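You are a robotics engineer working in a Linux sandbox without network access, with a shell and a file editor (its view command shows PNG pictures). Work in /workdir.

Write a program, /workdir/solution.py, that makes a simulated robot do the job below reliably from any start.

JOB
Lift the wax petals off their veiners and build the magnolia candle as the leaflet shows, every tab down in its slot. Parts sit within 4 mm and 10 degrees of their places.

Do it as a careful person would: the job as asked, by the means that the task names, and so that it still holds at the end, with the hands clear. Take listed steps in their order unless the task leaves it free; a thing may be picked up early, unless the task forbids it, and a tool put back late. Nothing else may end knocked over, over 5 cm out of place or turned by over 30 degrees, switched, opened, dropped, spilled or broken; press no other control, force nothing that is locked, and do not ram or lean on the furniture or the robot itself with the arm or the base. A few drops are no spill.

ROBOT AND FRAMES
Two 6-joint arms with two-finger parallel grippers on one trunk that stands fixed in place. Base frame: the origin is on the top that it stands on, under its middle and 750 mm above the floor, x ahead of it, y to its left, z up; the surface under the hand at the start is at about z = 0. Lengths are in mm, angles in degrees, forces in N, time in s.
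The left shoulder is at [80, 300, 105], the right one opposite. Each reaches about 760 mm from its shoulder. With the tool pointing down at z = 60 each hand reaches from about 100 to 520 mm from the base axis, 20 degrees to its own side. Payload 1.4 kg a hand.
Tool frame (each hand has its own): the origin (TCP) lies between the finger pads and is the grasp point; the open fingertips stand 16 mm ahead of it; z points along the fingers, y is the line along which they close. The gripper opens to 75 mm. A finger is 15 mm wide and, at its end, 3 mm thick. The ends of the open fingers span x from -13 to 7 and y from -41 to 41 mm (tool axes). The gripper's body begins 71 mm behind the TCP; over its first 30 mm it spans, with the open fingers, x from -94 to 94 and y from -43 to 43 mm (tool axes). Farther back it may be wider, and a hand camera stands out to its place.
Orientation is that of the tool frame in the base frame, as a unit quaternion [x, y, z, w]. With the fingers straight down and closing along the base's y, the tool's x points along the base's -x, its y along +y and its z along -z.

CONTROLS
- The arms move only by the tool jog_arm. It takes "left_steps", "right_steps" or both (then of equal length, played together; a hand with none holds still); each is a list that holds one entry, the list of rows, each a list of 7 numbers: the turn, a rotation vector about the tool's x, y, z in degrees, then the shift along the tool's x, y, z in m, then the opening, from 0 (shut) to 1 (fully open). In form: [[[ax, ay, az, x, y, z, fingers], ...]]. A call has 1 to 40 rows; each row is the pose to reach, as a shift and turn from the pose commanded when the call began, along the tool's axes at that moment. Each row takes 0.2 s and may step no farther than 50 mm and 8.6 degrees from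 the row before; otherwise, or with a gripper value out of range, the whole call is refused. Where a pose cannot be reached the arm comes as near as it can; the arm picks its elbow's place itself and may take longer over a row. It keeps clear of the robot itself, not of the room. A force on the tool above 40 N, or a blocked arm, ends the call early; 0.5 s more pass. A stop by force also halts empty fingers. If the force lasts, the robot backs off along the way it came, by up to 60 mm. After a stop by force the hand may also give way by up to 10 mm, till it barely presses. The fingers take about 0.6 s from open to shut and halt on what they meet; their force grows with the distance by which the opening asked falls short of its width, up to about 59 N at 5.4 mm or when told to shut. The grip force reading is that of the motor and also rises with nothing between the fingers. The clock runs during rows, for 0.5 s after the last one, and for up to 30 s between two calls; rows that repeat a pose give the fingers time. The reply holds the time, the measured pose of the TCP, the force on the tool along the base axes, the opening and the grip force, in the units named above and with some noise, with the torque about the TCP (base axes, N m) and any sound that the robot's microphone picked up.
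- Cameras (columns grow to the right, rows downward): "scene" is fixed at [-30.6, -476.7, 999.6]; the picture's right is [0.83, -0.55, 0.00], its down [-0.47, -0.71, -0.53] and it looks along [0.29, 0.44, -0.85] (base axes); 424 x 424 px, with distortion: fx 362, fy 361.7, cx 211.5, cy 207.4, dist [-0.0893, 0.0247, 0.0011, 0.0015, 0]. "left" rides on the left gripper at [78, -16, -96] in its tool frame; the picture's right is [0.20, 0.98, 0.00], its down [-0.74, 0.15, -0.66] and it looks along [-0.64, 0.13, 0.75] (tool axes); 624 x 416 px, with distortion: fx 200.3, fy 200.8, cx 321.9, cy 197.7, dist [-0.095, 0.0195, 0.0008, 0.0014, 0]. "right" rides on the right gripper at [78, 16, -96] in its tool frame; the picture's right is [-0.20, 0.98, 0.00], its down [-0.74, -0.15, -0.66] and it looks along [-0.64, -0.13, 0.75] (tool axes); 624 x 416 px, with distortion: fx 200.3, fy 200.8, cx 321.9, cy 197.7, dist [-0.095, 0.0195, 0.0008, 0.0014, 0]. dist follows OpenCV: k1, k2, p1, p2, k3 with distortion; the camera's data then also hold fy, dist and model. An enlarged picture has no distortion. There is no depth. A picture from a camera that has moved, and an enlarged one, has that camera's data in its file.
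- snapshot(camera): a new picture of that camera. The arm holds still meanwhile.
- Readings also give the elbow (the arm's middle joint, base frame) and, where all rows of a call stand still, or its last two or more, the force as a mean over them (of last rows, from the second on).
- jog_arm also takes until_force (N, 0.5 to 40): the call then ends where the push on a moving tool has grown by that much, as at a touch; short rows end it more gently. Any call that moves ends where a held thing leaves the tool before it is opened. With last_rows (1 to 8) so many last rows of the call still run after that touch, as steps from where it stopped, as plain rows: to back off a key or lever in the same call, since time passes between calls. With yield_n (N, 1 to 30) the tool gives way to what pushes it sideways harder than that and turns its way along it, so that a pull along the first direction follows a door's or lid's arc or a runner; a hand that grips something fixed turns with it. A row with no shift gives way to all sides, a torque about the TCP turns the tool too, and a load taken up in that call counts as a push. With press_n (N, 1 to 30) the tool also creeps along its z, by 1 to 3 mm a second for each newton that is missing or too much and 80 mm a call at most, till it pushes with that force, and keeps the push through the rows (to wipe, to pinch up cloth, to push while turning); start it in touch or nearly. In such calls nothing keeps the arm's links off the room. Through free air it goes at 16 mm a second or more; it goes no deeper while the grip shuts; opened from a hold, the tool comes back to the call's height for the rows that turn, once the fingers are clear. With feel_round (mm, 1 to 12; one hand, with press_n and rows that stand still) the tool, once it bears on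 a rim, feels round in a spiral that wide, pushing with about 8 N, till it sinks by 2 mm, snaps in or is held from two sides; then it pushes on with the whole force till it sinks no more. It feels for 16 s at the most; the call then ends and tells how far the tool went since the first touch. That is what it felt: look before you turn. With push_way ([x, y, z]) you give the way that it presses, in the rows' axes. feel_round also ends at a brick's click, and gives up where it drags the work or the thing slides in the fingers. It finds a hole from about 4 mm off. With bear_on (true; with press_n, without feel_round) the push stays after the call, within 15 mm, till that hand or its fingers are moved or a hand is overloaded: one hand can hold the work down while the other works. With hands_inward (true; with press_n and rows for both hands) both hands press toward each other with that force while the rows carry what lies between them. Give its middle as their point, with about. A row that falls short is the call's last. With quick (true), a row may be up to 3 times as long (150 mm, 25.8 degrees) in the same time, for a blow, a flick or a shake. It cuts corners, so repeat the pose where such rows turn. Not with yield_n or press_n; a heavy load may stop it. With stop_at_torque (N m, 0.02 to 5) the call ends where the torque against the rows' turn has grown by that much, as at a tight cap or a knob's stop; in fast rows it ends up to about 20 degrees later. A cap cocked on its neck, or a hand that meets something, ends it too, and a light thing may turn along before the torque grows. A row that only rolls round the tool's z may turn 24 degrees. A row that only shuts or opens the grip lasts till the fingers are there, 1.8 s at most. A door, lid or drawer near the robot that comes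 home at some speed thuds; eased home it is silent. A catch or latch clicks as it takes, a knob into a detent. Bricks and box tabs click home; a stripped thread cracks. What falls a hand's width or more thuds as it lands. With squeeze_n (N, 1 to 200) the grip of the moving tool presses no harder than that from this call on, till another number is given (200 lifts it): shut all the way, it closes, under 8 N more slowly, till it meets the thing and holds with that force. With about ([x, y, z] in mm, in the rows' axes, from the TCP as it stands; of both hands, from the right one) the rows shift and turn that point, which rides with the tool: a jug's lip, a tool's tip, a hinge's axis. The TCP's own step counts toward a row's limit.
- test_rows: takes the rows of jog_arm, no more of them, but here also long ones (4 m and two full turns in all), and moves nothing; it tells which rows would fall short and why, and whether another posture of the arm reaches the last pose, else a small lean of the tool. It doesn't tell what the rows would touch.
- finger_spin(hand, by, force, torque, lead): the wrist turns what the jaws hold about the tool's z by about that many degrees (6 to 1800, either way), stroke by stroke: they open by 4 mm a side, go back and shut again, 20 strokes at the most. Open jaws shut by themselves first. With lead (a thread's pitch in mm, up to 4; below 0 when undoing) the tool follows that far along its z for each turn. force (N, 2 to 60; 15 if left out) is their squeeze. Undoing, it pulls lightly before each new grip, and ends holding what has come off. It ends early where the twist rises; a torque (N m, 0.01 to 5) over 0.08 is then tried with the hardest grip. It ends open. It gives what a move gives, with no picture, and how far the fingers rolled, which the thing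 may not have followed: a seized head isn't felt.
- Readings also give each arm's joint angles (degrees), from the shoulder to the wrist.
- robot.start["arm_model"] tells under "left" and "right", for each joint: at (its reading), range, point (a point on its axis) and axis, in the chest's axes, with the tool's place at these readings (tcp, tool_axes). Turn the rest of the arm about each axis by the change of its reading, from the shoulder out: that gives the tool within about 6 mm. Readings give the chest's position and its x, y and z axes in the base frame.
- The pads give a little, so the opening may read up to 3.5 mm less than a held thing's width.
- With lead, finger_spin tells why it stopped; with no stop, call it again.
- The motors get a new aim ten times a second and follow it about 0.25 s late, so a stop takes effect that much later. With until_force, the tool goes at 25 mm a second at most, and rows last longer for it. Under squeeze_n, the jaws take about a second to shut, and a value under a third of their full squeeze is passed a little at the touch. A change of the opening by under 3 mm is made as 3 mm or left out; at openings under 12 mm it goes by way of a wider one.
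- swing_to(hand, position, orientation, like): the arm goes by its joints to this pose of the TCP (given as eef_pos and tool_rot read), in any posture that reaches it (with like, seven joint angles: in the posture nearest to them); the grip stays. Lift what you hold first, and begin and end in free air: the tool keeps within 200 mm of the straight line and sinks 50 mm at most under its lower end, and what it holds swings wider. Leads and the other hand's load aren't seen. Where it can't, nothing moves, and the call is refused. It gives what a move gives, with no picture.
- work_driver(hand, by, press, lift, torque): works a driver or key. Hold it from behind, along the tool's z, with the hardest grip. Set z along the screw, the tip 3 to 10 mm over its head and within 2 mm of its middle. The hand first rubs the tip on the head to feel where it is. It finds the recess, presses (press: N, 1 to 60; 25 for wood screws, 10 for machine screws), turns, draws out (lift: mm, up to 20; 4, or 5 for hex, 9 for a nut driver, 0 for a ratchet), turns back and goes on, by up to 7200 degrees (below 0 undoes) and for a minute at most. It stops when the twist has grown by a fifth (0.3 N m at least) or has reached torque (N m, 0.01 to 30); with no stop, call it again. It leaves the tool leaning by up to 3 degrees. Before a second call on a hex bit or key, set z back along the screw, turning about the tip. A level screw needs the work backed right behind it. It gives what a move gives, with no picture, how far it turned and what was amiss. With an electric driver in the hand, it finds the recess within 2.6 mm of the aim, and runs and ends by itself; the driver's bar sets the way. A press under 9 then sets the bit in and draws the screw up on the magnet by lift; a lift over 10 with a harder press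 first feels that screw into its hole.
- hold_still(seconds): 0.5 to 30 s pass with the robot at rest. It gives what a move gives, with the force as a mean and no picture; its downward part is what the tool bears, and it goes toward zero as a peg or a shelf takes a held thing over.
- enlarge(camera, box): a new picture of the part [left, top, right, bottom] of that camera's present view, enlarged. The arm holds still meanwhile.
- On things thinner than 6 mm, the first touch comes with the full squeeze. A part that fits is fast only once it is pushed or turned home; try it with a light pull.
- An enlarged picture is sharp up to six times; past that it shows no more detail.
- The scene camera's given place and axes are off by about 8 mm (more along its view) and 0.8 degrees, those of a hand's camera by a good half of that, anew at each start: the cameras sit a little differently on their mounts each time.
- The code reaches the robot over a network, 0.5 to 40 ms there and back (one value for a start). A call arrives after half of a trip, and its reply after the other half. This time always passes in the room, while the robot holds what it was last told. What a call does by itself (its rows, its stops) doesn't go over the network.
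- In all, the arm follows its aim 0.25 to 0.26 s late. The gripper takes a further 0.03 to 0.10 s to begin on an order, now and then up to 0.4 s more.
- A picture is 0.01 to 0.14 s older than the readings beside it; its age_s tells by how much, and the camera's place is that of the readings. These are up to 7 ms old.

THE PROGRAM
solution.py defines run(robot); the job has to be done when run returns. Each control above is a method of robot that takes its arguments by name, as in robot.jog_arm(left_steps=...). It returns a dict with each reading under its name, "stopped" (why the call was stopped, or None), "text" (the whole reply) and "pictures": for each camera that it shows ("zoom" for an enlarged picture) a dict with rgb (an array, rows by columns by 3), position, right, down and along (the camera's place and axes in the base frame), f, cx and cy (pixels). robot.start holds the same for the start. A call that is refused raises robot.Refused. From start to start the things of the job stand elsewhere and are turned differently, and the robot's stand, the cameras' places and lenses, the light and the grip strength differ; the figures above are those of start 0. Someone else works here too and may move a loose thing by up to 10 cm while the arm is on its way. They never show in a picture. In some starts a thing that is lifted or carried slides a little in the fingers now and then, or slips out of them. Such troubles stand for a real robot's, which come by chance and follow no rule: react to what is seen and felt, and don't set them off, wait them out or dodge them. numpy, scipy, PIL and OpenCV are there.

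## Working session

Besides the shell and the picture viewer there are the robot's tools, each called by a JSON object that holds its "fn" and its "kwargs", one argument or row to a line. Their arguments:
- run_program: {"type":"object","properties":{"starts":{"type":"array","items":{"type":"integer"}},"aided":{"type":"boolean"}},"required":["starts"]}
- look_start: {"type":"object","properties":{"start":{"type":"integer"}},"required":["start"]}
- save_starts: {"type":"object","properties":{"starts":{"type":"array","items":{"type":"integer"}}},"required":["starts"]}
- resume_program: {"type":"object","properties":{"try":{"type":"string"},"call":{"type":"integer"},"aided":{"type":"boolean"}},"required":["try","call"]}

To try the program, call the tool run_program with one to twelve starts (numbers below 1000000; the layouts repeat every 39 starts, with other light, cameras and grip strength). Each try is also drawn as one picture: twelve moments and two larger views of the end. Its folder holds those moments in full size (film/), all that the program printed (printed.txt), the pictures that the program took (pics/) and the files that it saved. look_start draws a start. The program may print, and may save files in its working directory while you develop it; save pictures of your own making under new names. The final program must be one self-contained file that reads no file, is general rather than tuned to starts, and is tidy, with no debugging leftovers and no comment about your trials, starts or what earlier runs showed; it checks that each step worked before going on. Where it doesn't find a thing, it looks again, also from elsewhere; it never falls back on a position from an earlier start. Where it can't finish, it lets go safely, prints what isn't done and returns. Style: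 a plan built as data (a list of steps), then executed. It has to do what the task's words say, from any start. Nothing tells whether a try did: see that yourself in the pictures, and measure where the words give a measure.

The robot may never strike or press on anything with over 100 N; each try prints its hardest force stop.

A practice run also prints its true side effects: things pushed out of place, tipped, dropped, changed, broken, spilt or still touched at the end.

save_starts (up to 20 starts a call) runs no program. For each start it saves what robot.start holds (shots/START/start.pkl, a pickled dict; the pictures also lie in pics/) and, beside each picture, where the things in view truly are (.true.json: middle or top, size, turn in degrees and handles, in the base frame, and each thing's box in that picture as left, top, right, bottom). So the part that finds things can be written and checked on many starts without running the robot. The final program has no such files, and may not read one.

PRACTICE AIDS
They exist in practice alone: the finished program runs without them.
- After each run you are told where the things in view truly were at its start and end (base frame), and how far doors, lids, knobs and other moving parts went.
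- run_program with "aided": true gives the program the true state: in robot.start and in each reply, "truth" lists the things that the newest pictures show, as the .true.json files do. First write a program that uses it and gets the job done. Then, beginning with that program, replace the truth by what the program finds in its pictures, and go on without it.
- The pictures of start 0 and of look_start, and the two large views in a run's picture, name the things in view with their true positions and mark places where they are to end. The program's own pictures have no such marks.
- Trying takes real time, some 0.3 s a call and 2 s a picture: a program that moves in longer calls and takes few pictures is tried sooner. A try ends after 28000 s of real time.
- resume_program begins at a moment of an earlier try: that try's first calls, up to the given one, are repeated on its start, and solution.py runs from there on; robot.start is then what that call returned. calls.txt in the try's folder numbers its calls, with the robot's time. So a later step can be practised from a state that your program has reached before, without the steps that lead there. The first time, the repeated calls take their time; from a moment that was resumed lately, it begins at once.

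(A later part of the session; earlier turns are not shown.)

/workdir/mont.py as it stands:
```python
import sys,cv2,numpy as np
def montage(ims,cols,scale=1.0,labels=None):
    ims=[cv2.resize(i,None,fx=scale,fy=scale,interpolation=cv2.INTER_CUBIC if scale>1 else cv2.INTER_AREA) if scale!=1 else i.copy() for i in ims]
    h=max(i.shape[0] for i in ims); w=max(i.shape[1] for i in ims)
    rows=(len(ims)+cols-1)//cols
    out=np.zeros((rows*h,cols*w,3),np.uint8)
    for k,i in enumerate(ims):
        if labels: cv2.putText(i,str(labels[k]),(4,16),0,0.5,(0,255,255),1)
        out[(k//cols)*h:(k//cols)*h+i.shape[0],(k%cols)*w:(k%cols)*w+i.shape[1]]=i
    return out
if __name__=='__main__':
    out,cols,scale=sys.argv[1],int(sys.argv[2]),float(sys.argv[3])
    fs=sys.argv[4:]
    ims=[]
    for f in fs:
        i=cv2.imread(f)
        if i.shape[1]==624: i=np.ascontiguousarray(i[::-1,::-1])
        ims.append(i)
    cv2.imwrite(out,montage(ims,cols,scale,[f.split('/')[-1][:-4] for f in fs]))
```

View /workdir/v/m0.png

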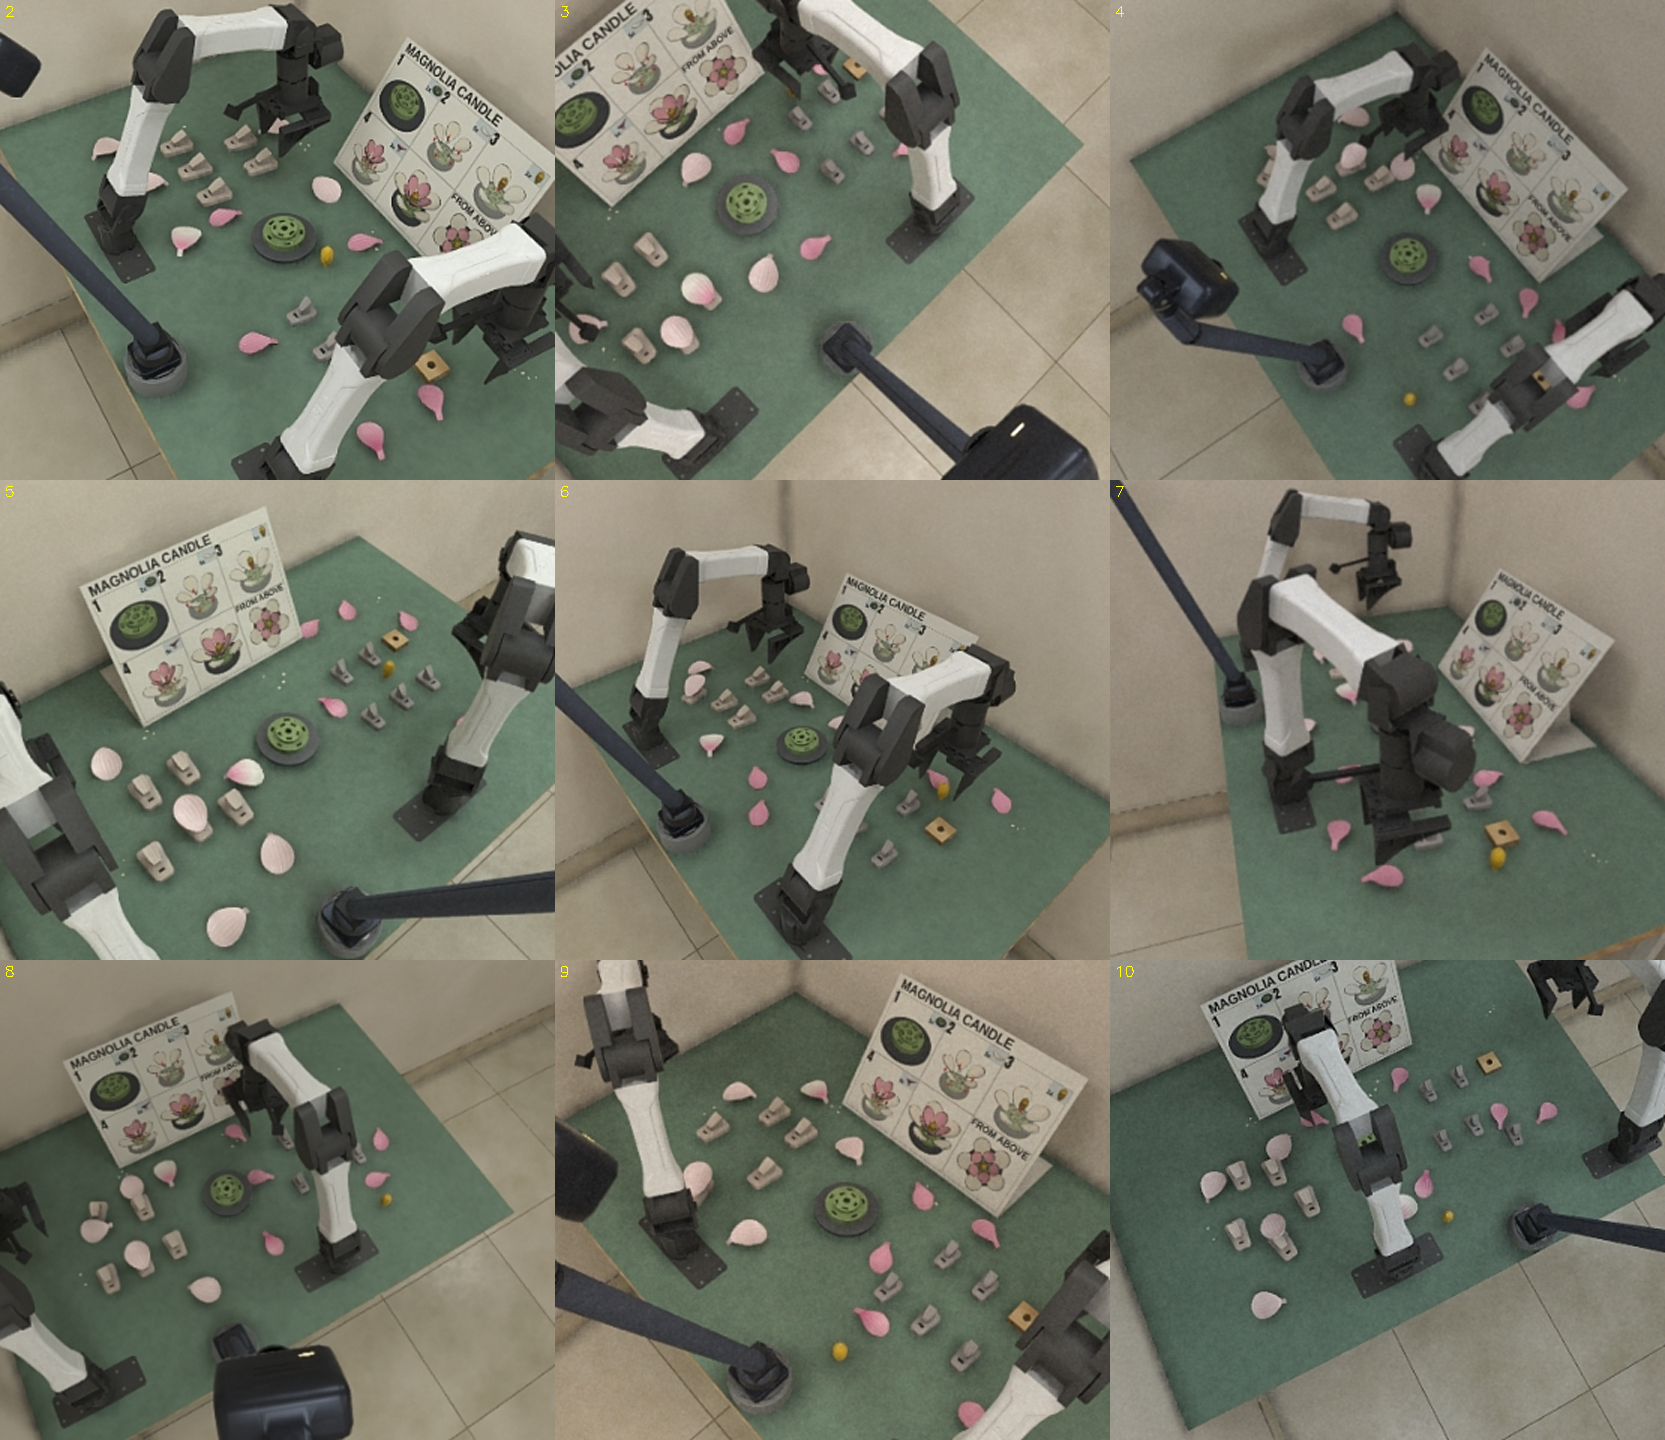

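View /workdir/v/m1.png

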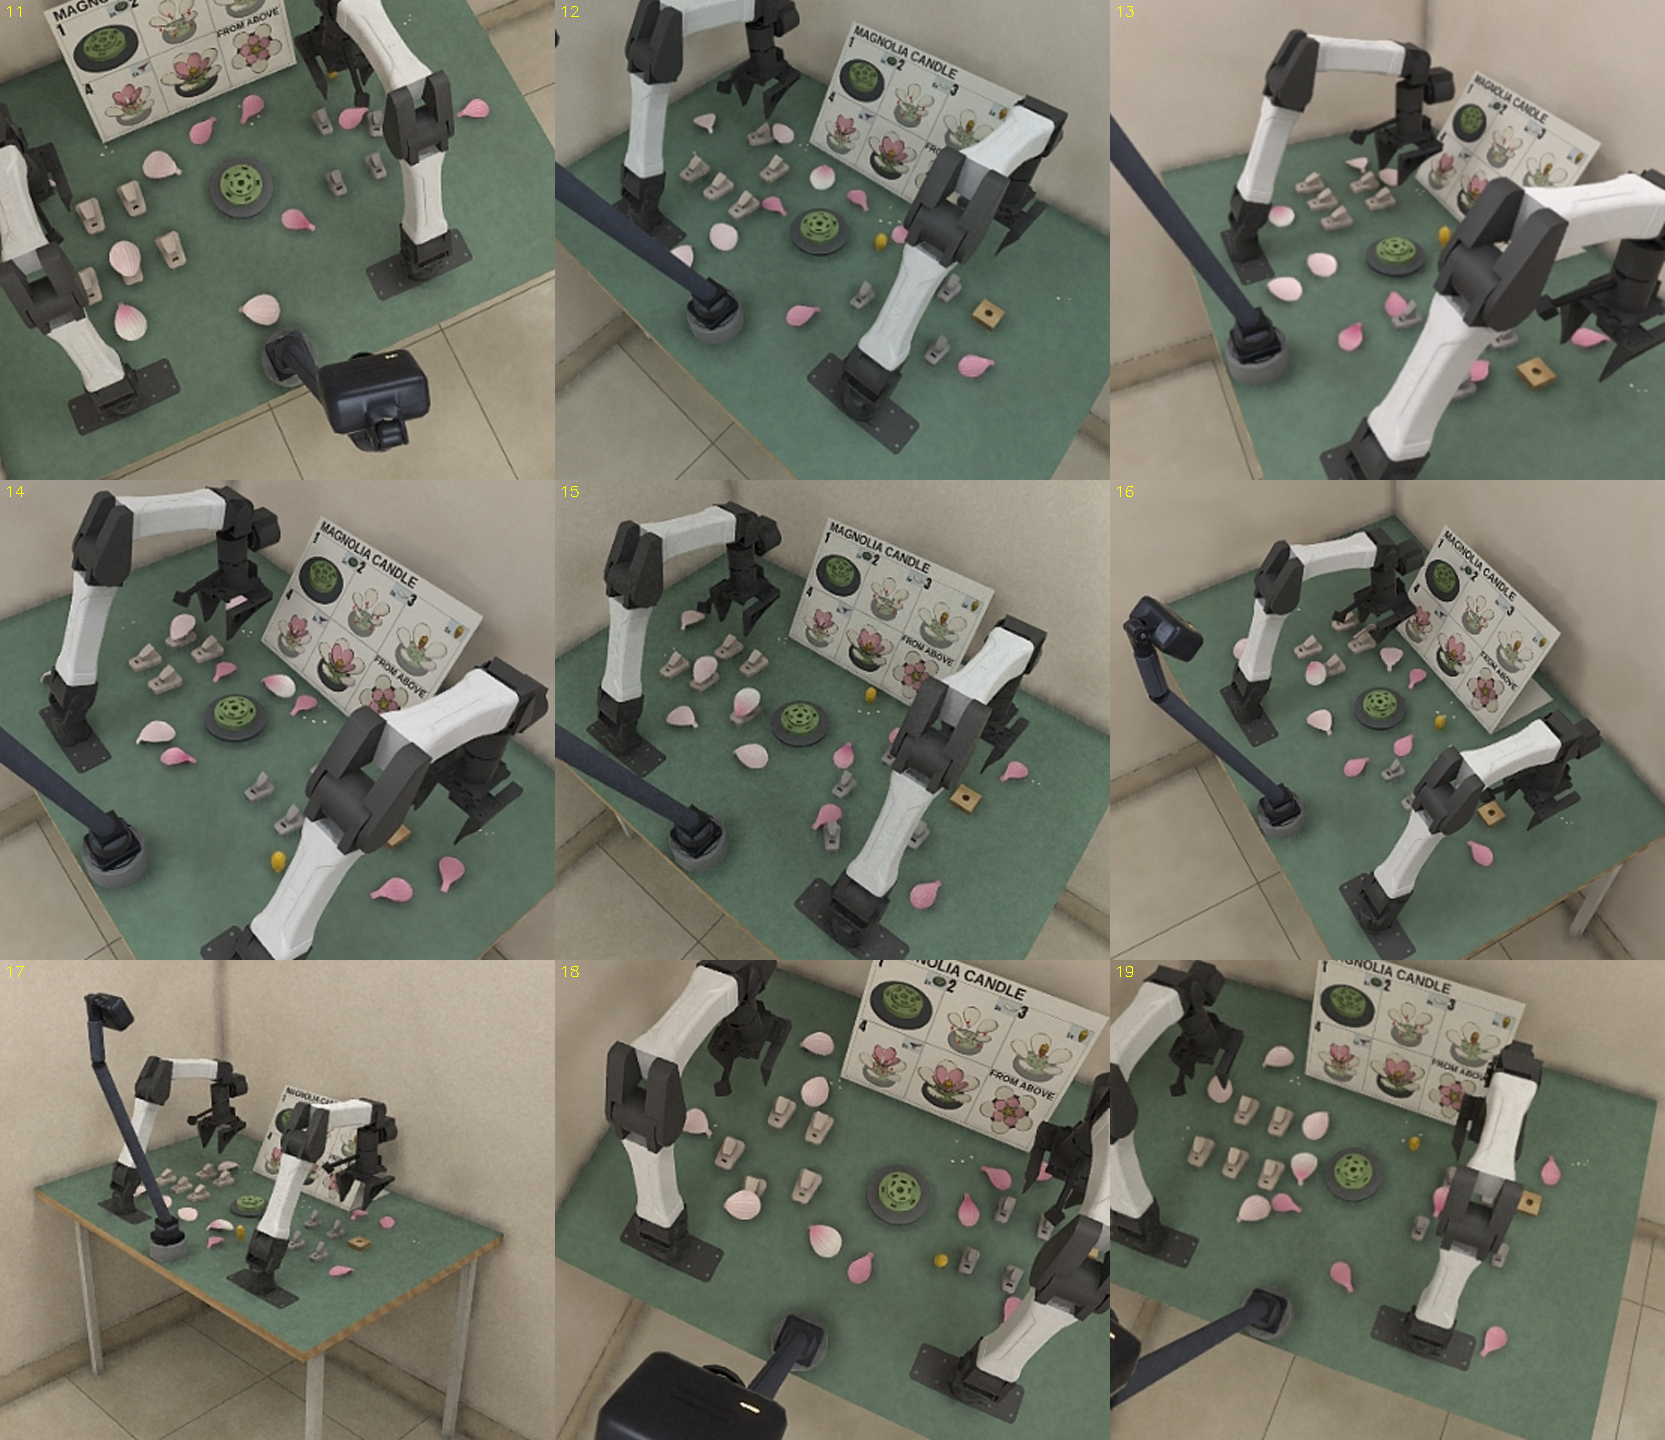

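```bash
cd /workdir; python3 - <<'E'
import json,glob,pickle
for s in range(20):
    seen={}
    for c in ('scene','left','right'):
        for t in json.load(open(f'/workdir/shots/{s}/pics/000_{c}.true.json'))['things']:
            seen[(t['name'],tuple(t['centre']))]=t
    d=pickle.load(open(f'shots/{s}/start.pkl','rb'))
    print(s,d['left_eef_pos'],d['right_eef_pos'],[ (t['name'][:7],tuple(int(x) for x in t['centre'][:2]),int(t['yaw']))+((t['size'],) if t['name'] in('leaflet','flower base') else ()) for k,t in sorted(seen.items()) if 'petal' not in k[0] and 'heart' not in k[0]])
E
```

```text
0 [397.8, 293.9, 127.0] [396.6, -294.3, 126.0] [('large c', (399, 245), 0), ('large c', (399, 330), 0), ('peg blo', (395, -325), -90), ('small c', (267, -295), 0), ('small c', (392, -240), 0)]
1 [397.5, 294.4, 117.3] [397.5, -293.9, 124.9] [('large c', (274, 300), 0), ('large c', (399, 245), 0), ('large c', (399, 330), 0), ('peg blo', (395, -325), -90), ('small c', (392, -240), 0)]
2 [397.2, 294.4, 117.9] [397.6, -294.6, 125.0] [('large c', (274, 315), 0), ('large c', (274, 400), 0), ('large c', (399, 345), 0), ('large c', (399, 430), 0), ('peg blo', (395, -225), -90)]
3 [397.6, 294.2, 118.0] [397.8, -294.3, 125.4] [('large c', (274, 285), 0), ('large c', (399, 230), 0), ('small c', (267, -310), 0), ('small c', (392, -340), 0), ('small c', (392, -255), 0)]
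4 [396.8, 294.6, 117.0] [398.0, -293.6, 124.9] [('large c', (224, 265), 0), ('large c', (317, 366), -4), ('large c', (349, 295), 0), ('peg blo', (345, -275), -90), ('small c', (342, -190), 0)]
5 [397.9, 294.3, 117.7] [158.5, -538.1, 125.4] [('large c', (274, 185), 0), ('large c', (293, 92), 2), ('large c', (399, 130), 0), ('small c', (267, -495), 0), ('small c', (267, -410), 0)]
6 [398.2, 294.1, 117.4] [399.1, -295.0, 125.2] [('large c', (274, 300), 0), ('large c', (399, 245), 0), ('large c', (399, 330), 0), ('peg blo', (395, -325), -90), ('small c', (392, -240), 0)]
7 [397.0, 294.3, 121.9] [158.9, -538.9, 125.7] [('large c', (263, 217), 28), ('large c', (274, 100), 0), ('large c', (399, 130), 0), ('small c', (267, -495), 0), ('small c', (267, -410), 0)]
8 [397.6, 293.7, 117.4] [398.0, -293.8, 124.8] [('flower ', (335, -155), -90, [124.0, 124.0, 36.0]), ('large c', (439, 152), -29), ('small c', (267, -325), 0), ('small c', (392, -440), 0), ('small c', (392, -355), 0)]
9 [198.5, 626.6, 111.1] [397.5, -293.8, 125.3] [('large c', (274, 485), 0), ('peg blo', (395, -225), -90), ('small c', (267, -195), 0), ('small c', (267, -110), 0), ('small c', (392, -140), 0)]
10 [396.8, 293.9, 117.7] [397.4, -294.2, 125.4] [('flower ', (335, 245), -90, [124.0, 124.0, 36.0]), ('large c', (274, 415), 0), ('large c', (372, 453), 0), ('leaflet', (614, 229), -87, [420.0, 193.0, 265.0]), ('peg blo', (395, -125), -90)]
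11 [397.2, 294.1, 116.8] [398.6, -294.4, 124.2] [('large c', (274, 285), 0), ('large c', (399, 230), 0), ('small c', (267, -310), 0), ('small c', (345, -349), -21), ('small c', (392, -255), 0)]
12 [397.0, 293.8, 117.7] [397.3, -294.2, 125.3] [('large c', (349, 195), 0), ('large c', (414, 304), -25), ('peg blo', (345, -375), -90), ('small c', (342, -290), 0), ('small c', (342, -205), 0)]
13 [397.1, 293.8, 117.8] [397.9, -294.9, 125.5] [('flower ', (335, 145), -90, [124.0, 124.0, 36.0]), ('large c', (274, 315), 0), ('large c', (399, 345), 0), ('large c', (399, 430), 0), ('peg blo', (395, -225), -90), ('small c', (392, -140), 0)]
14 [397.5, 294.1, 117.6] [397.6, -294.0, 125.5] [('flower ', (335, 145), -90, [124.0, 124.0, 36.0]), ('large c', (274, 315), 0), ('large c', (376, 419), 9), ('large c', (399, 345), 0), ('peg blo', (395, -225), -90), ('small c', (392, -140), 0)]
15 [397.5, 293.9, 111.9] [397.9, -293.8, 124.3] [('large c', (291, 300), 2), ('large c', (399, 245), 0), ('large c', (399, 330), 0), ('peg blo', (395, -325), -90), ('small c', (392, -240), 0)]
16 [396.7, 294.1, 117.4] [397.7, -293.9, 124.7] [('large c', (294, 315), 0), ('large c', (399, 345), 0), ('large c', (399, 430), 0), ('peg blo', (395, -225), -90), ('small c', (392, -140), 0)]
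17 [397.6, 293.0, 116.8] [397.8, -294.3, 125.0] [('large c', (274, 300), 0), ('large c', (399, 245), 0), ('large c', (399, 330), 0), ('peg blo', (395, -325), -90), ('small c', (392, -240), 0)]
18 [396.3, 294.3, 122.7] [398.3, -294.5, 124.6] [('large c', (274, 285), 0), ('large c', (399, 230), 0), ('small c', (267, -310), 0), ('small c', (392, -340), 0), ('small c', (392, -255), 0)]
19 [397.2, 293.8, 117.0] [397.7, -293.8, 124.6] [('large c', (274, 285), 0), ('large c', (399, 230), 0), ('small c', (267, -310), 0), ('small c', (392, -340), 0), ('small c', (392, -255), 0)]
```

```bash
mkdir -p /workdir/src /workdir/exp; cd /workdir; cat > exp/armfit.py <<'E'
import pickle,numpy as np
from scipy.spatial.transform import Rotation as Ro
np.set_printoptions(precision=2,suppress=True,linewidth=160)
# bring each arm model to a reference posture
for s in (0,5,9):
  d=pickle.load(open(f'shots/{s}/start.pkl','rb'))
  for h in ('left','right'):
    m=d['arm_model'][h]
    ref=np.array([0,0,0,90,90,90,0.])
    dq=np.radians(ref-np.array(m['at']))
    T=np.eye(4); out=[]
    for i in range(7):
        a=np.array(m['axis'][i]);p=np.array(m['point'][i])
        if i==2: continue
        a=a/np.linalg.norm(a)
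        out.append((T[:3,:3]@p+T[:3,3],T[:3,:3]@a))
        R=Ro.from_rotvec(a*dq[i]).as_matrix();E=np.eye(4);E[:3,:3]=R;E[:3,3]=p-R@p
        T=T@E
    print(s,h,' '.join(f'{p}{a}' for p,a in out)); print('  tcp',T[:3,:3]@m['tcp']+T[:3,3], (T[:3,:3]@np.array(m['tool_axes']).T).ravel())
E
python3 exp/armfit.py
```

```text
0 left [ 60.  300.  -40.9][ 0.  0. -1.] [ 80.   300.01  -0.  ][-0.  1.  0.] [ 80.02 299.94 264.  ][-0.  1. -0.] [325.03 300.03 324.04][-0.  1. -0.] [364.5  300.03 250.08][1. 0. 0.] [325.03 299.98 214.74][ 0. -0.  1.]
  tcp [281.03 300.05  83.76] [-1. -0. -0. -0.  1.  0. -0.  0. -1.]
0 right [  60.  -300.   -40.9][0. 0. 1.] [  80.   -300.01   -0.  ][0. 1. 0.] [  79.96 -299.97  263.99][ 0.  1. -0.] [ 324.95 -300.    324.06][ 0.  1. -0.] [ 364.51 -300.01  250.05][-1.  0. -0.] [ 324.96 -299.97  214.75][ 0. -0. -1.]
  tcp [ 281.   -300.05   83.68] [-1.  0.  0.  0.  1. -0. -0. -0. -1.]
5 left [ 60.  300.  -40.9][ 0.  0. -1.] [ 80. 300.   0.][0. 1. 0.] [ 80.05 299.98 264.04][0. 1. 0.] [324.97 299.94 324.  ][0. 1. 0.] [364.53 300.02 249.99][ 1. -0. -0.] [325.   300.04 214.7 ][-0. -0.  1.]
  tcp [280.99 299.96  83.69] [-1.  0.  0.  0.  1.  0.  0.  0. -1.]
5 right [  60.  -300.   -40.9][0. 0. 1.] [  80.01 -299.96    0.  ][0. 1. 0.] [  80.06 -299.95  264.04][ 0.  1. -0.] [ 325.01 -299.97  324.03][ 0.  1. -0.] [ 364.52 -300.05  249.94][-1.  0.  0.] [ 325.01 -300.06  214.72][-0.  0. -1.]
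  tcp [ 281.04 -300.03   83.65] [-1. -0. -0. -0.  1.  0.  0.  0. -1.]
9 left [ 60.  300.  -40.9][ 0.  0. -1.] [ 79.97 299.98   0.  ][0. 1. 0.] [ 80.01 299.99 264.04][0. 1. 0.] [325.04 299.99 324.04][ 0.  1. -0.] [364.48 300.03 250.01][ 1. -0.  0.] [325.   299.97 214.74][-0. -0.  1.]
  tcp [281.   300.01  83.76] [-1. -0.  0. -0.  1.  0. -0.  0. -1.]
9 right [  60.  -300.   -40.9][0. 0. 1.] [  80.   -300.02    0.  ][0. 1. 0.] [  80.03 -299.93  264.06][ 0.  1. -0.] [ 325.03 -299.95  324.  ][0. 1. 0.] [ 364.53 -300.07  249.97][-1.  0.  0.] [ 324.96 -300.06  214.69][-0. -0. -1.]
  tcp [ 281.01 -299.99   83.75] [-1.  0. -0.  0.  1. -0.  0. -0. -1.]
```

```bash
cd /workdir; cat > src/k0.py <<'E'
import numpy as np, pickle, cv2
from scipy.spatial.transform import Rotation as Ro
np.set_printoptions(precision=2,suppress=True,linewidth=170)
SIDE={'left':1.0,'right':-1.0}
DOWN=np.diag([-1.,1.,-1.])
def rot(ax,deg): return Ro.from_rotvec(np.eye(3)['xyz'.index(ax)]*np.radians(deg)).as_matrix()
def pose(R,p):
    T=np.eye(4);T[:3,:3]=R;T[:3,3]=p;return T
def inv(T): return pose(T[:3,:3].T,-T[:3,:3].T@T[:3,3])
def fk(h,j):
    s=SIDE[h];a,b,c,d,e,g=-s*j[0],j[1],j[3],j[4],s*(j[5]-90),-s*j[6]
    R=rot('z',a);p=np.array([60,300*s,105.])+R@[20,0,0]
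    R=R@rot('y',b);p=p+R@[0,0,264]
    R=R@rot('y',c-90);p=p+R@[245,0,60]
    R=R@rot('y',d-90);p=p+R@[0,0,-74]
    R=R@rot('x',e)@DOWN@rot('z',g)
    return pose(R,p+R@[44,0,166.3])
def ik(h,T):
    s=SIDE[h];R=T[:3,:3];W=T[:3,3]-R@[44,0,166.3]-[60,300*s,105]
    a=np.degrees(np.arctan2(W[1],W[0]));Q=rot('z',-a)@R@DOWN
    e=np.degrees(np.arcsin(-Q[1,2]));t=np.degrees(np.arctan2(Q[0,2],Q[2,2]))
    g=-np.degrees(np.arctan2(Q[1,0],Q[1,1]))
    r=np.hypot(W[0],W[1])-20+74*np.sin(np.radians(t));z=W[2]+74*np.cos(np.radians(t))
    L2=np.hypot(245,60);D=np.hypot(r,z);cc=(D*D-264**2-L2**2)/(2*264*L2)
    if abs(cc)>1: return None
    k=np.arccos(cc);b=np.degrees(np.arctan2(r,z)-np.arctan2(L2*np.sin(k),264+L2*cc))
    c=np.degrees(k)+np.degrees(np.arctan2(60,245));d=t+180-b-c
    return np.array([-s*a,b,0,c,d,90+s*e,-s*g])
LO=np.array([-148,-88,-1,2,-88,2,-118.]);HI=np.array([173,118,1,175,88,178,118.])
def margin(h,T):
    j=ik(h,T)
    return -99 if j is None else np.delete(np.minimum(j-LO,HI-j),2).min()
def rd(r,h): return pose(Ro.from_quat(r[h+'_tool_rot']).as_matrix(),r[h+'_eef_pos'])
def cam_in_tool(h):
    s=SIDE[h]
    z=np.array([-0.64,0.13*s,0.755]);z/=np.linalg.norm(z);x=np.array([0.2*s,0.98,0]);x-=z*(x@z);x/=np.linalg.norm(x)
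    return pose(np.c_[x,np.cross(z,x),z],[78,-16*s,-96])
def campose(p): return pose(np.c_[p['right'],p['down'],p['along']],p['position'])
def project(p,X):
    C=campose(p);c=(np.atleast_2d(X)-C[:3,3])@C[:3,:3];u=c[:,:2]/c[:,2:]
    if 'dist' in p:
        k1,k2,p1,p2,_=p['dist'];r2=(u*u).sum(1,keepdims=True);x,y=u[:,:1],u[:,1:]
        u=u*(1+k1*r2+k2*r2*r2)+np.c_[2*p1*x*y+p2*(r2+2*x*x),p1*(r2+2*y*y)+2*p2*x*y]
    return u*[p['f'],p.get('fy',p['f'])]+[p['cx'],p['cy']]
class Rig:
    def __init__(s,robot):
        s.r=robot;s.last=robot.start;s.log=[];s.cmd={h:rd(robot.start,h) for h in SIDE};s.grip={h:1.0 for h in SIDE}
        s.lens={k:{a:b for a,b in v.items() if a!='rgb'} for k,v in robot.start['pictures'].items()}
    def T(s,h): return fk(h,s.last[h+'_joint angles']) if 0 else rd(s.last,h)
    def swing(s,h,T):
        j=ik(h,T)
        s.last=s.r.swing_to(hand=h,position=list(T[:3,3]),orientation=list(Ro.from_matrix(T[:3,:3]).as_quat()),like=list(j));s.cmd[h]=T
        return s.last
    def jog(s,h,T,n=None,grip=None,hold=0,step=25,turn=6,**kw):
        D=inv(s.cmd[h])@T;rv=Ro.from_matrix(D[:3,:3]).as_rotvec(degrees=True)
        if grip is not None: s.grip[h]=grip
        n=n or int(max(1,np.ceil(np.linalg.norm(D[:3,3])/step),np.ceil(np.linalg.norm(rv)/turn)))
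        rows=[[*map(float,rv*k/n),*map(float,D[:3,3]*k/n/1000),s.grip[h]] for k in range(1,n+1)]
        rows+=[rows[-1]]*hold
        s.last=s.r.jog_arm(**{h+'_steps':[rows]},**kw);s.cmd[h]=T
        return s.last
    def wait(s,t): s.last=s.r.hold_still(seconds=t);return s.last
    def keep(s,p,tag,cam,r):
        s.log.append(dict(tag=tag,cam=cam,pic=p,truth=r.get('truth'),rd={k:v for k,v in s.last.items() if k not in('pictures','text','truth','arm_model')}));return p
    def snap(s,cam,tag=''):
        r=s.r.snapshot(camera=cam);return s.keep(r['pictures'][cam],tag,cam,r)
    def zoom(s,cam,X,size,tag=''):
        p=dict(s.lens[cam])
        if cam!='scene':
            C=s.T(cam)@cam_in_tool(cam);p.update(position=C[:3,3],right=C[:3,0],down=C[:3,1],along=C[:3,2])
        u=project(p,X)[0];dz=(np.array(X)-p['position'])@p['along'];hh=size/2*p['f']/dz;w=hh*(1.5 if cam!='scene' else 1)
        W,H=(624,416) if cam!='scene' else (424,424)
        box=[max(0,u[0]-w),max(0,u[1]-hh),min(W,u[0]+w),min(H,u[1]+hh)]
        r=s.r.enlarge(camera=cam,box=[int(round(b)) for b in box]);return s.keep(r['pictures']['zoom'],tag,cam,r)
    def save(s,n='log.pkl'): pickle.dump(s.log,open(n,'wb'))
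def toolR(yaw,lean=0,side=0):
    """tool -x points along azimuth yaw; lean>0 swings the fingertips toward that azimuth"""
    return rot('z',yaw)@rot('y',-lean)@rot('x',side)@DOWN
def look_pose(h,X,yaw,lean,dist,off=12):
    R=toolR(yaw,lean);C=cam_in_tool(h)
    d=C[:3,:3]@[0,-np.sin(np.radians(off)),np.cos(np.radians(off))]
    return pose(R,np.array(X)-R@(C[:3,3]+d*dist))
E
cat > exp/t1.py <<'E'
import sys;sys.path.insert(0,'src')
from k0 import *
for s in (0,5,9):
  d=pickle.load(open(f'shots/{s}/start.pkl','rb'))
  for h in SIDE:
    j=d[h+'_joint angles'];T=rd(d,h);print(j,ik(h,T),fk(h,j)[:3,3]-T[:3,3]); C=inv(T)@campose(d['pictures'][h]);print(np.round(C[:3].T.ravel(),4).tolist())
X=[335,45,20]
for yaw in range(-180,180,30):
  print(yaw,[ (h,lean,int(margin(h,look_pose(h,X,yaw,lean,220))),int(look_pose(h,X,yaw,lean,220)[2,3])) for h in SIDE for lean in (-25,0,20)])
E
python3 exp/t1.py
```

```text
[0.6, 25.0, 0.0, 73.6, 81.6, 89.3, 0.8] [ 0.59 25.    0.   73.57 81.66 89.31  0.82] [ 0.11 -0.08 -0.17]
[0.2019, 0.9794, -0.0001, -0.7376, 0.1519, -0.6579, -0.6443, 0.133, 0.7531, 78.6483, -16.4389, -95.7941]
[0.6, 25.1, 0.0, 73.7, 81.7, 89.4, 0.7] [ 0.59 25.03  0.   73.81 81.73 89.42  0.7 ] [ 0.55  0.11 -0.01]
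[-0.2043, 0.979, -0.0022, -0.7375, -0.1553, -0.6572, -0.6436, -0.1327, 0.7537, 77.6042, 15.8192, -96.8749]
[0.6, 24.7, 0.0, 76.1, 79.3, 89.4, 0.7] [ 0.58 24.74  0.   76.03 79.33 89.43  0.81] [-0.14 -0.12 -0.03]
[0.2014, 0.9795, 0.0006, -0.7385, 0.1523, -0.6567, -0.6434, 0.1318, 0.7541, 77.6556, -16.2493, -95.7857]
[-58.8, 1.9, 0.0, 102.8, 76.1, 90.5, -58.2] [-58.82   2.02   0.   102.63  76.23  90.54 -58.25] [ 0.07  0.35 -0.3 ]
[-0.2036, 0.979, 0.0008, -0.7375, -0.1529, -0.6579, -0.6439, -0.1346, 0.7531, 78.1304, 17.505, -96.5237]
[-60.7, 22.6, 0.0, 80.6, 76.6, 90.5, -59.9] [-60.64  22.69   0.    80.49  76.69  90.47 -59.95] [-0.48  0.1   0.06]
[0.2034, 0.9791, 0.0007, -0.7374, 0.1537, -0.6578, -0.6441, 0.1333, 0.7533, 77.9813, -16.3934, -95.7373]
[0.6, 25.3, 0.0, 73.6, 81.7, 89.3, 0.7] [ 0.62 25.24  0.   73.67 81.66 89.31  0.73] [ 0.1  -0.1  -0.06]
[-0.2035, 0.9791, 0.0012, -0.7372, -0.1524, -0.6584, -0.6444, -0.1349, 0.7527, 78.1059, 16.9126, -96.8271]
-180 [('left', -25, -5, 118), ('left', 0, -17, 116), ('left', 20, -27, 101), ('right', -25, 2, 118), ('right', 0, -9, 116), ('right', 20, -99, 101)]
-150 [('left', -25, 17, 118), ('left', 0, 10, 116), ('left', 20, -1, 101), ('right', -25, -35, 118), ('right', 0, -40, 116), ('right', 20, -99, 101)]
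-120 [('left', -25, -3, 118), ('left', 0, 9, 116), ('left', 20, 13, 101), ('right', -25, -50, 118), ('right', 0, -52, 116), ('right', 20, -99, 101)]
-90 [('left', -25, -99, 118), ('left', 0, 8, 116), ('left', 20, 27, 101), ('right', -25, -12, 118), ('right', 0, -21, 116), ('right', 20, -99, 101)]
-60 [('left', -25, -99, 118), ('left', 0, 8, 116), ('left', 20, 36, 101), ('right', -25, 14, 118), ('right', 0, 0, 116), ('right', 20, -99, 101)]
-30 [('left', -25, -99, 118), ('left', 0, 7, 116), ('left', 20, 36, 101), ('right', -25, -99, 118), ('right', 0, -2, 116), ('right', 20, 1, 101)]
0 [('left', -25, -99, 118), ('left', 0, 7, 116), ('left', 20, 28, 101), ('right', -25, -99, 118), ('right', 0, -5, 116), ('right', 20, 20, 101)]
30 [('left', -25, -8, 118), ('left', 0, 8, 116), ('left', 20, 15, 101), ('right', -25, -99, 118), ('right', 0, -6, 116), ('right', 20, 32, 101)]
60 [('left', -25, 13, 118), ('left', 0, 9, 116), ('left', 20, 0, 101), ('right', -25, -99, 118), ('right', 0, -6, 116), ('right', 20, 35, 101)]
90 [('left', -25, 1, 118), ('left', 0, -12, 116), ('left', 20, -23, 101), ('right', -25, -99, 118), ('right', 0, -3, 116), ('right', 20, 27, 101)]
120 [('left', -25, -37, 118), ('left', 0, -43, 116), ('left', 20, -47, 101), ('right', -25, -99, 118), ('right', 0, -1, 116), ('right', 20, 12, 101)]
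150 [('left', -25, -45, 118), ('left', 0, -49, 116), ('left', 20, -52, 101), ('right', -25, 4, 118), ('right', 0, 1, 116), ('right', 20, -10, 101)]
```

```bash
cd /workdir; cat > exp/e1.py <<'E'
import time
def run(robot):
    g=Rig(robot);t0=time.time()
    def go(h,T):
        cur=g.cmd[h]
        try: r=g.swing(h,T)
        except robot.Refused as e: print('refused',e);return False
        a=g.T(h);r2=g.wait(1.0);b=g.T(h)
        f=lambda a:(a[:3,3]-T[:3,3],Ro.from_matrix(a[:3,:3]@T[:3,:3].T).as_rotvec(degrees=True))
        print(h,round(r['time_s'],1),r['stopped'],*f(a),*f(b),'dj',np.array(r2[h+'_joint angles'])-ik(h,T),'real',round(time.time()-t0));return True
    def views(h,X,size,tag,lst):
        for yaw,lean,dist in lst:
            T=look_pose(h,X,yaw,lean,dist)
            if margin(h,T)<2: print('skip',tag,yaw,lean,margin(h,T));continue
            if go(h,T): g.zoom(h,X,size,tag)
    B=[335,45,25]
    views('left',B,130,'base',[(-150,-25,210),(-120,0,210),(-90,20,230),(-60,0,210),(-30,20,230),(0,0,210),(30,20,230),(60,-25,210)])
    g.snap('left','wide')
    P=[193,114,10]
    views('left',P,75,'white',[(30,0,200),(0,0,200),(-30,0,200),(-60,0,200),(-90,0,200),(-120,0,200),(-150,0,200),(-150,-25,200),(-90,-25,200),(-30,-25,200),(-60,25,230),(-30,25,230)])
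    go('left',pose(toolR(0),[330,300,200]))
    P=[153,-120,10]
    views('right',P,65,'pink',[(-30,0,200),(0,0,200),(30,0,200),(60,0,200),(90,0,200),(120,0,200),(150,0,200),(150,-25,200),(90,-25,200),(30,-25,200),(60,25,230),(30,25,230)])
    P=[501,-409,26]
    go('right',pose(toolR(0),[330,-300,200]))
    views('right',P,70,'heart',[(-10,20,220),(-10,35,260),(-40,20,220)])
    go('right',pose(toolR(80,25),[300,-120,200]))
    for yaw,lean,side in [(0,0,0),(-45,0,0),(-90,0,0),(-135,0,0),(45,0,0)]:
        if go('left',pose(toolR(yaw),[330,150,110])):
            X=g.T('left')[:3,3]+[0,0,70]
            g.zoom('right',X,280,'grip');g.zoom('scene',X+[0,0,40],330,'grip')
    g.snap('right','wide')
    g.save()
E
cat src/k0.py exp/e1.py > solution.py
```

```text
(no output)
```

{"fn": "run_program", "kwargs": {
  "starts": [0],
  "aided": true
}}

```text
start 0: the program ran to its end; ended at 94 s after 119 calls; force stops 0; side effects: none; picture: runs/004_start0/film.png
truly, at the start (base frame, mm): large white petal middle [193.0, 114.0, 2.0], turned 24.0 degrees; large white petal middle [171.0, 290.0, 5.0], turned 96.0 degrees; large white petal middle [296.0, 485.0, 2.0], turned -126.0 degrees; large white petal middle [479.0, 293.0, 2.0], turned 84.0 degrees; large white petal middle [463.0, 111.0, 2.0], turned 150.0 degrees; small pink petal middle [456.0, -45.0, 2.0], turned -165.0 degrees; small pink petal middle [242.0, 24.0, 2.0], turned 12.0 degrees; small pink petal middle [253.0, -343.0, 2.0], turned 84.0 degrees; small pink petal middle [338.0, -51.0, 2.0], turned 81.0 degrees; small pink petal middle [153.0, -120.0, 2.0], turned 80.0 degrees; yellow candle heart middle [501.0, -409.0, 26.0], turned 30.0 degrees; peg block middle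 [395.0, -325.0, 8.0], turned -90.0 degrees; large casting veiner middle [399.0, 330.0, 19.0], turned 0.0 degrees; large casting veiner middle [399.0, 245.0, 19.0], turned 0.0 degrees; small casting veiner middle [392.0, -240.0, 22.0], turned 0.0 degrees; small casting veiner middle [267.0, -295.0, 22.0], turned 0.0 degrees
truly, at the end (base frame, mm): large white petal middle [193.0, 114.0, 2.0], turned 24.0 degrees; large white petal middle [171.0, 290.0, 5.0], turned 96.0 degrees; large white petal middle [296.0, 485.0, 2.0], turned -126.0 degrees; large white petal middle [479.0, 293.0, 2.0], turned 84.0 degrees; large white petal middle [463.0, 111.0, 2.0], turned 150.0 degrees; small pink petal middle [456.0, -45.0, 2.0], turned -165.0 degrees; small pink petal middle [242.0, 24.0, 2.0], turned 12.0 degrees; small pink petal middle [253.0, -343.0, 2.0], turned 84.0 degrees; small pink petal middle [338.0, -51.0, 2.0], turned 81.0 degrees; small pink petal middle [153.0, -120.0, 2.0], turned 80.0 degrees; yellow candle heart middle [501.0, -409.0, 26.0], turned 30.0 degrees; large casting veiner middle [274.0, 215.0, 19.0], turned 0.0 degrees; flower base middle [335.0, 45.0, 18.0], turned -90.0 degrees; large casting veiner middle [399.0, 245.0, 19.0], turned 0.0 degrees; small casting veiner middle [267.0, -125.0, 22.0], turned 0.0 degrees; large casting veiner middle [214.0, 299.0, 19.0], turned -12.0 degrees
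1 -0.3   0.57] real 44
right 52.2 None [-5.04 -4.61 -1.46] [-0.66  0.68 -4.97] [-2.34 -6.01 -1.56] [-0.71  0.78 -1.08] dj [-0.55 -0.51  0.    0.91  0.5  -0.3   0.55] real 46
right 54.6 None [-3.61 -3.49 -1.76] [-0.65  0.65 -4.94] [-1.01 -3.29 -1.36] [-0.73  0.57 -0.89] dj [-0.48  0.12  0.    0.34  0.34 -0.3   0.42] real 48
right 57.0 None [-0.74  2.38  1.54] [ 0.37  0.18 -4.93] [1.36 3.58 1.24] [ 0.37  0.18 -1.18] dj [-0.36  0.76  0.   -0.97 -0.09 -0.3   0.84] real 50
right 59.5 None [0.01 2.46 1.34] [ 0.83  0.01 -5.02] [1.51 4.76 1.34] [ 0.72  0.04 -1.1 ] dj [-0.18  0.58  0.   -0.73 -0.55 -0.2   0.82] real 51
right 62.0 None [-4.87 -0.84 -7.56] [-0.23  3.94  1.97] [-0.67 -3.14 -2.86] [0.24 1.04 0.18] dj [-0.22 -0.92  0.    1.08 -0.64 -0.83 -0.7 ] real 54
refused it found no way there; nothing moved
right 64.8 None [ 7.66 -7.66 -4.36] [ 1.37 -1.91  6.11] [ 0.06 -3.16 -1.06] [ 0.14 -0.78  0.78] dj [ 0.08 -0.95  0.    1.12 -0.75  0.76 -0.33] real 56
refused it found no way there; nothing moved
right 67.7 None [-4.61 -5.92  2.36] [-2.68  1.76  2.87] [-0.81 -0.02  2.46] [-0.53  0.47  0.18] dj [-0.23  0.44  0.   -0.76  0.69 -0.58 -0.31] real 58
refused it found no way there; nothing moved
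right 71.1 None [-8.8  -0.42 -1.03] [-0.52  1.18 -2.35] [-7.7   0.18 -0.23] [-0.12  0.69 -0.87] dj [-0.04 -1.06  0.    1.3   0.42  0.52  0.63] real 60
right 73.7 None [-5.46  2.17 -1.19] [ 0.34  2.54 -0.31] [0.84 0.57 0.11] [-0.02  0.9  -0.38] dj [ 0.33  0.92  0.   -1.14  1.14  0.54  0.43] real 62
right 76.4 None [ 5.41 -0.91  0.37] [ 0.42 -2.15  3.28] [-2.69 -1.31 -0.13] [ 0.31 -0.44  0.42] dj [-0.39 -0.89  0.    1.32 -0.89 -0.59 -0.72] real 65
right 79.1 None [9.6 0.8 5.7] [ 0.59 -0.83 -6.41] [5.7 0.9 2.3] [ 0.19 -1.15 -0.65] dj [-0.19  0.25  0.   -0.57 -0.86  0.53  0.29] real 67
left 81.9 None [ 4.8  2.  -4.2] [ 1.26 -2.18  1.26] [-0.8  2.1 -0.5] [ 0.46 -0.46  0.69] dj [-0.03 -0.6   0.    0.82 -0.42  0.7   0.67] real 68
left 84.4 None [-3.3  0.7 -0.4] [ 0.29 -0.49  5.85] [-0.4  3.3  0.1] [ 0.35 -0.64  0.95] dj [-0.23 -0.76  0.    0.92 -0.56  0.6   0.67] real 71
left 87.0 None [-0.2  1.5 -2. ] [0.89 0.41 5.75] [ 2.4  2.  -2.1] [0.89 0.41 1.13] dj [-0.4   1.15  0.   -0.77  0.51  0.5   0.7 ] real 73
left 89.5 None [-1.   6.6 -0.3] [0.97 0.65 5.93] [ 2.5  3.2 -0.7] [0.76 0.56 1.16] dj [-0.57  0.98  0.   -0.85  0.77  0.4   0.53] real 76
left 92.8 None [-7.2  2.9 -0.2] [ 0.45 -0.19 -5.59] [-4.2  0.6 -0.2] [ 0.34 -0.23 -0.95] dj [ 0.45 -0.83  0.    0.99 -0.26  0.4  -0.65] real 79
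```

```bash
cd /workdir; ls runs/004_start0; cat > show.py <<'E'
import sys,pickle,cv2,numpy as np
from mont import montage
run,tag,cols,scale=sys.argv[1],sys.argv[2],int(sys.argv[3]),float(sys.argv[4])
L=pickle.load(open(run,'rb'))
idx=[i for i,e in enumerate(L) if e['tag']==tag or tag=='all']
if len(sys.argv)>5: idx=eval('idx['+sys.argv[5]+']')
ims=[np.ascontiguousarray(L[i]['pic']['rgb'][::-1,::-1,::-1] if L[i]['cam']!='scene' else L[i]['pic']['rgb'][:,:,::-1]) for i in idx]
cv2.imwrite('v/a.png',montage(ims,cols,scale,[f"{i} {L[i]['tag']}" for i in idx]))
E
python3 show.py runs/004_start0/log.pkl base 3 0.9; cp v/a.png v/b.png;  python3 show.py runs/004_start0/log.pkl white 3 0.8
```

```text
calls.txt
film
film.png
log.pkl
pics
printed.txt
solution.py
```

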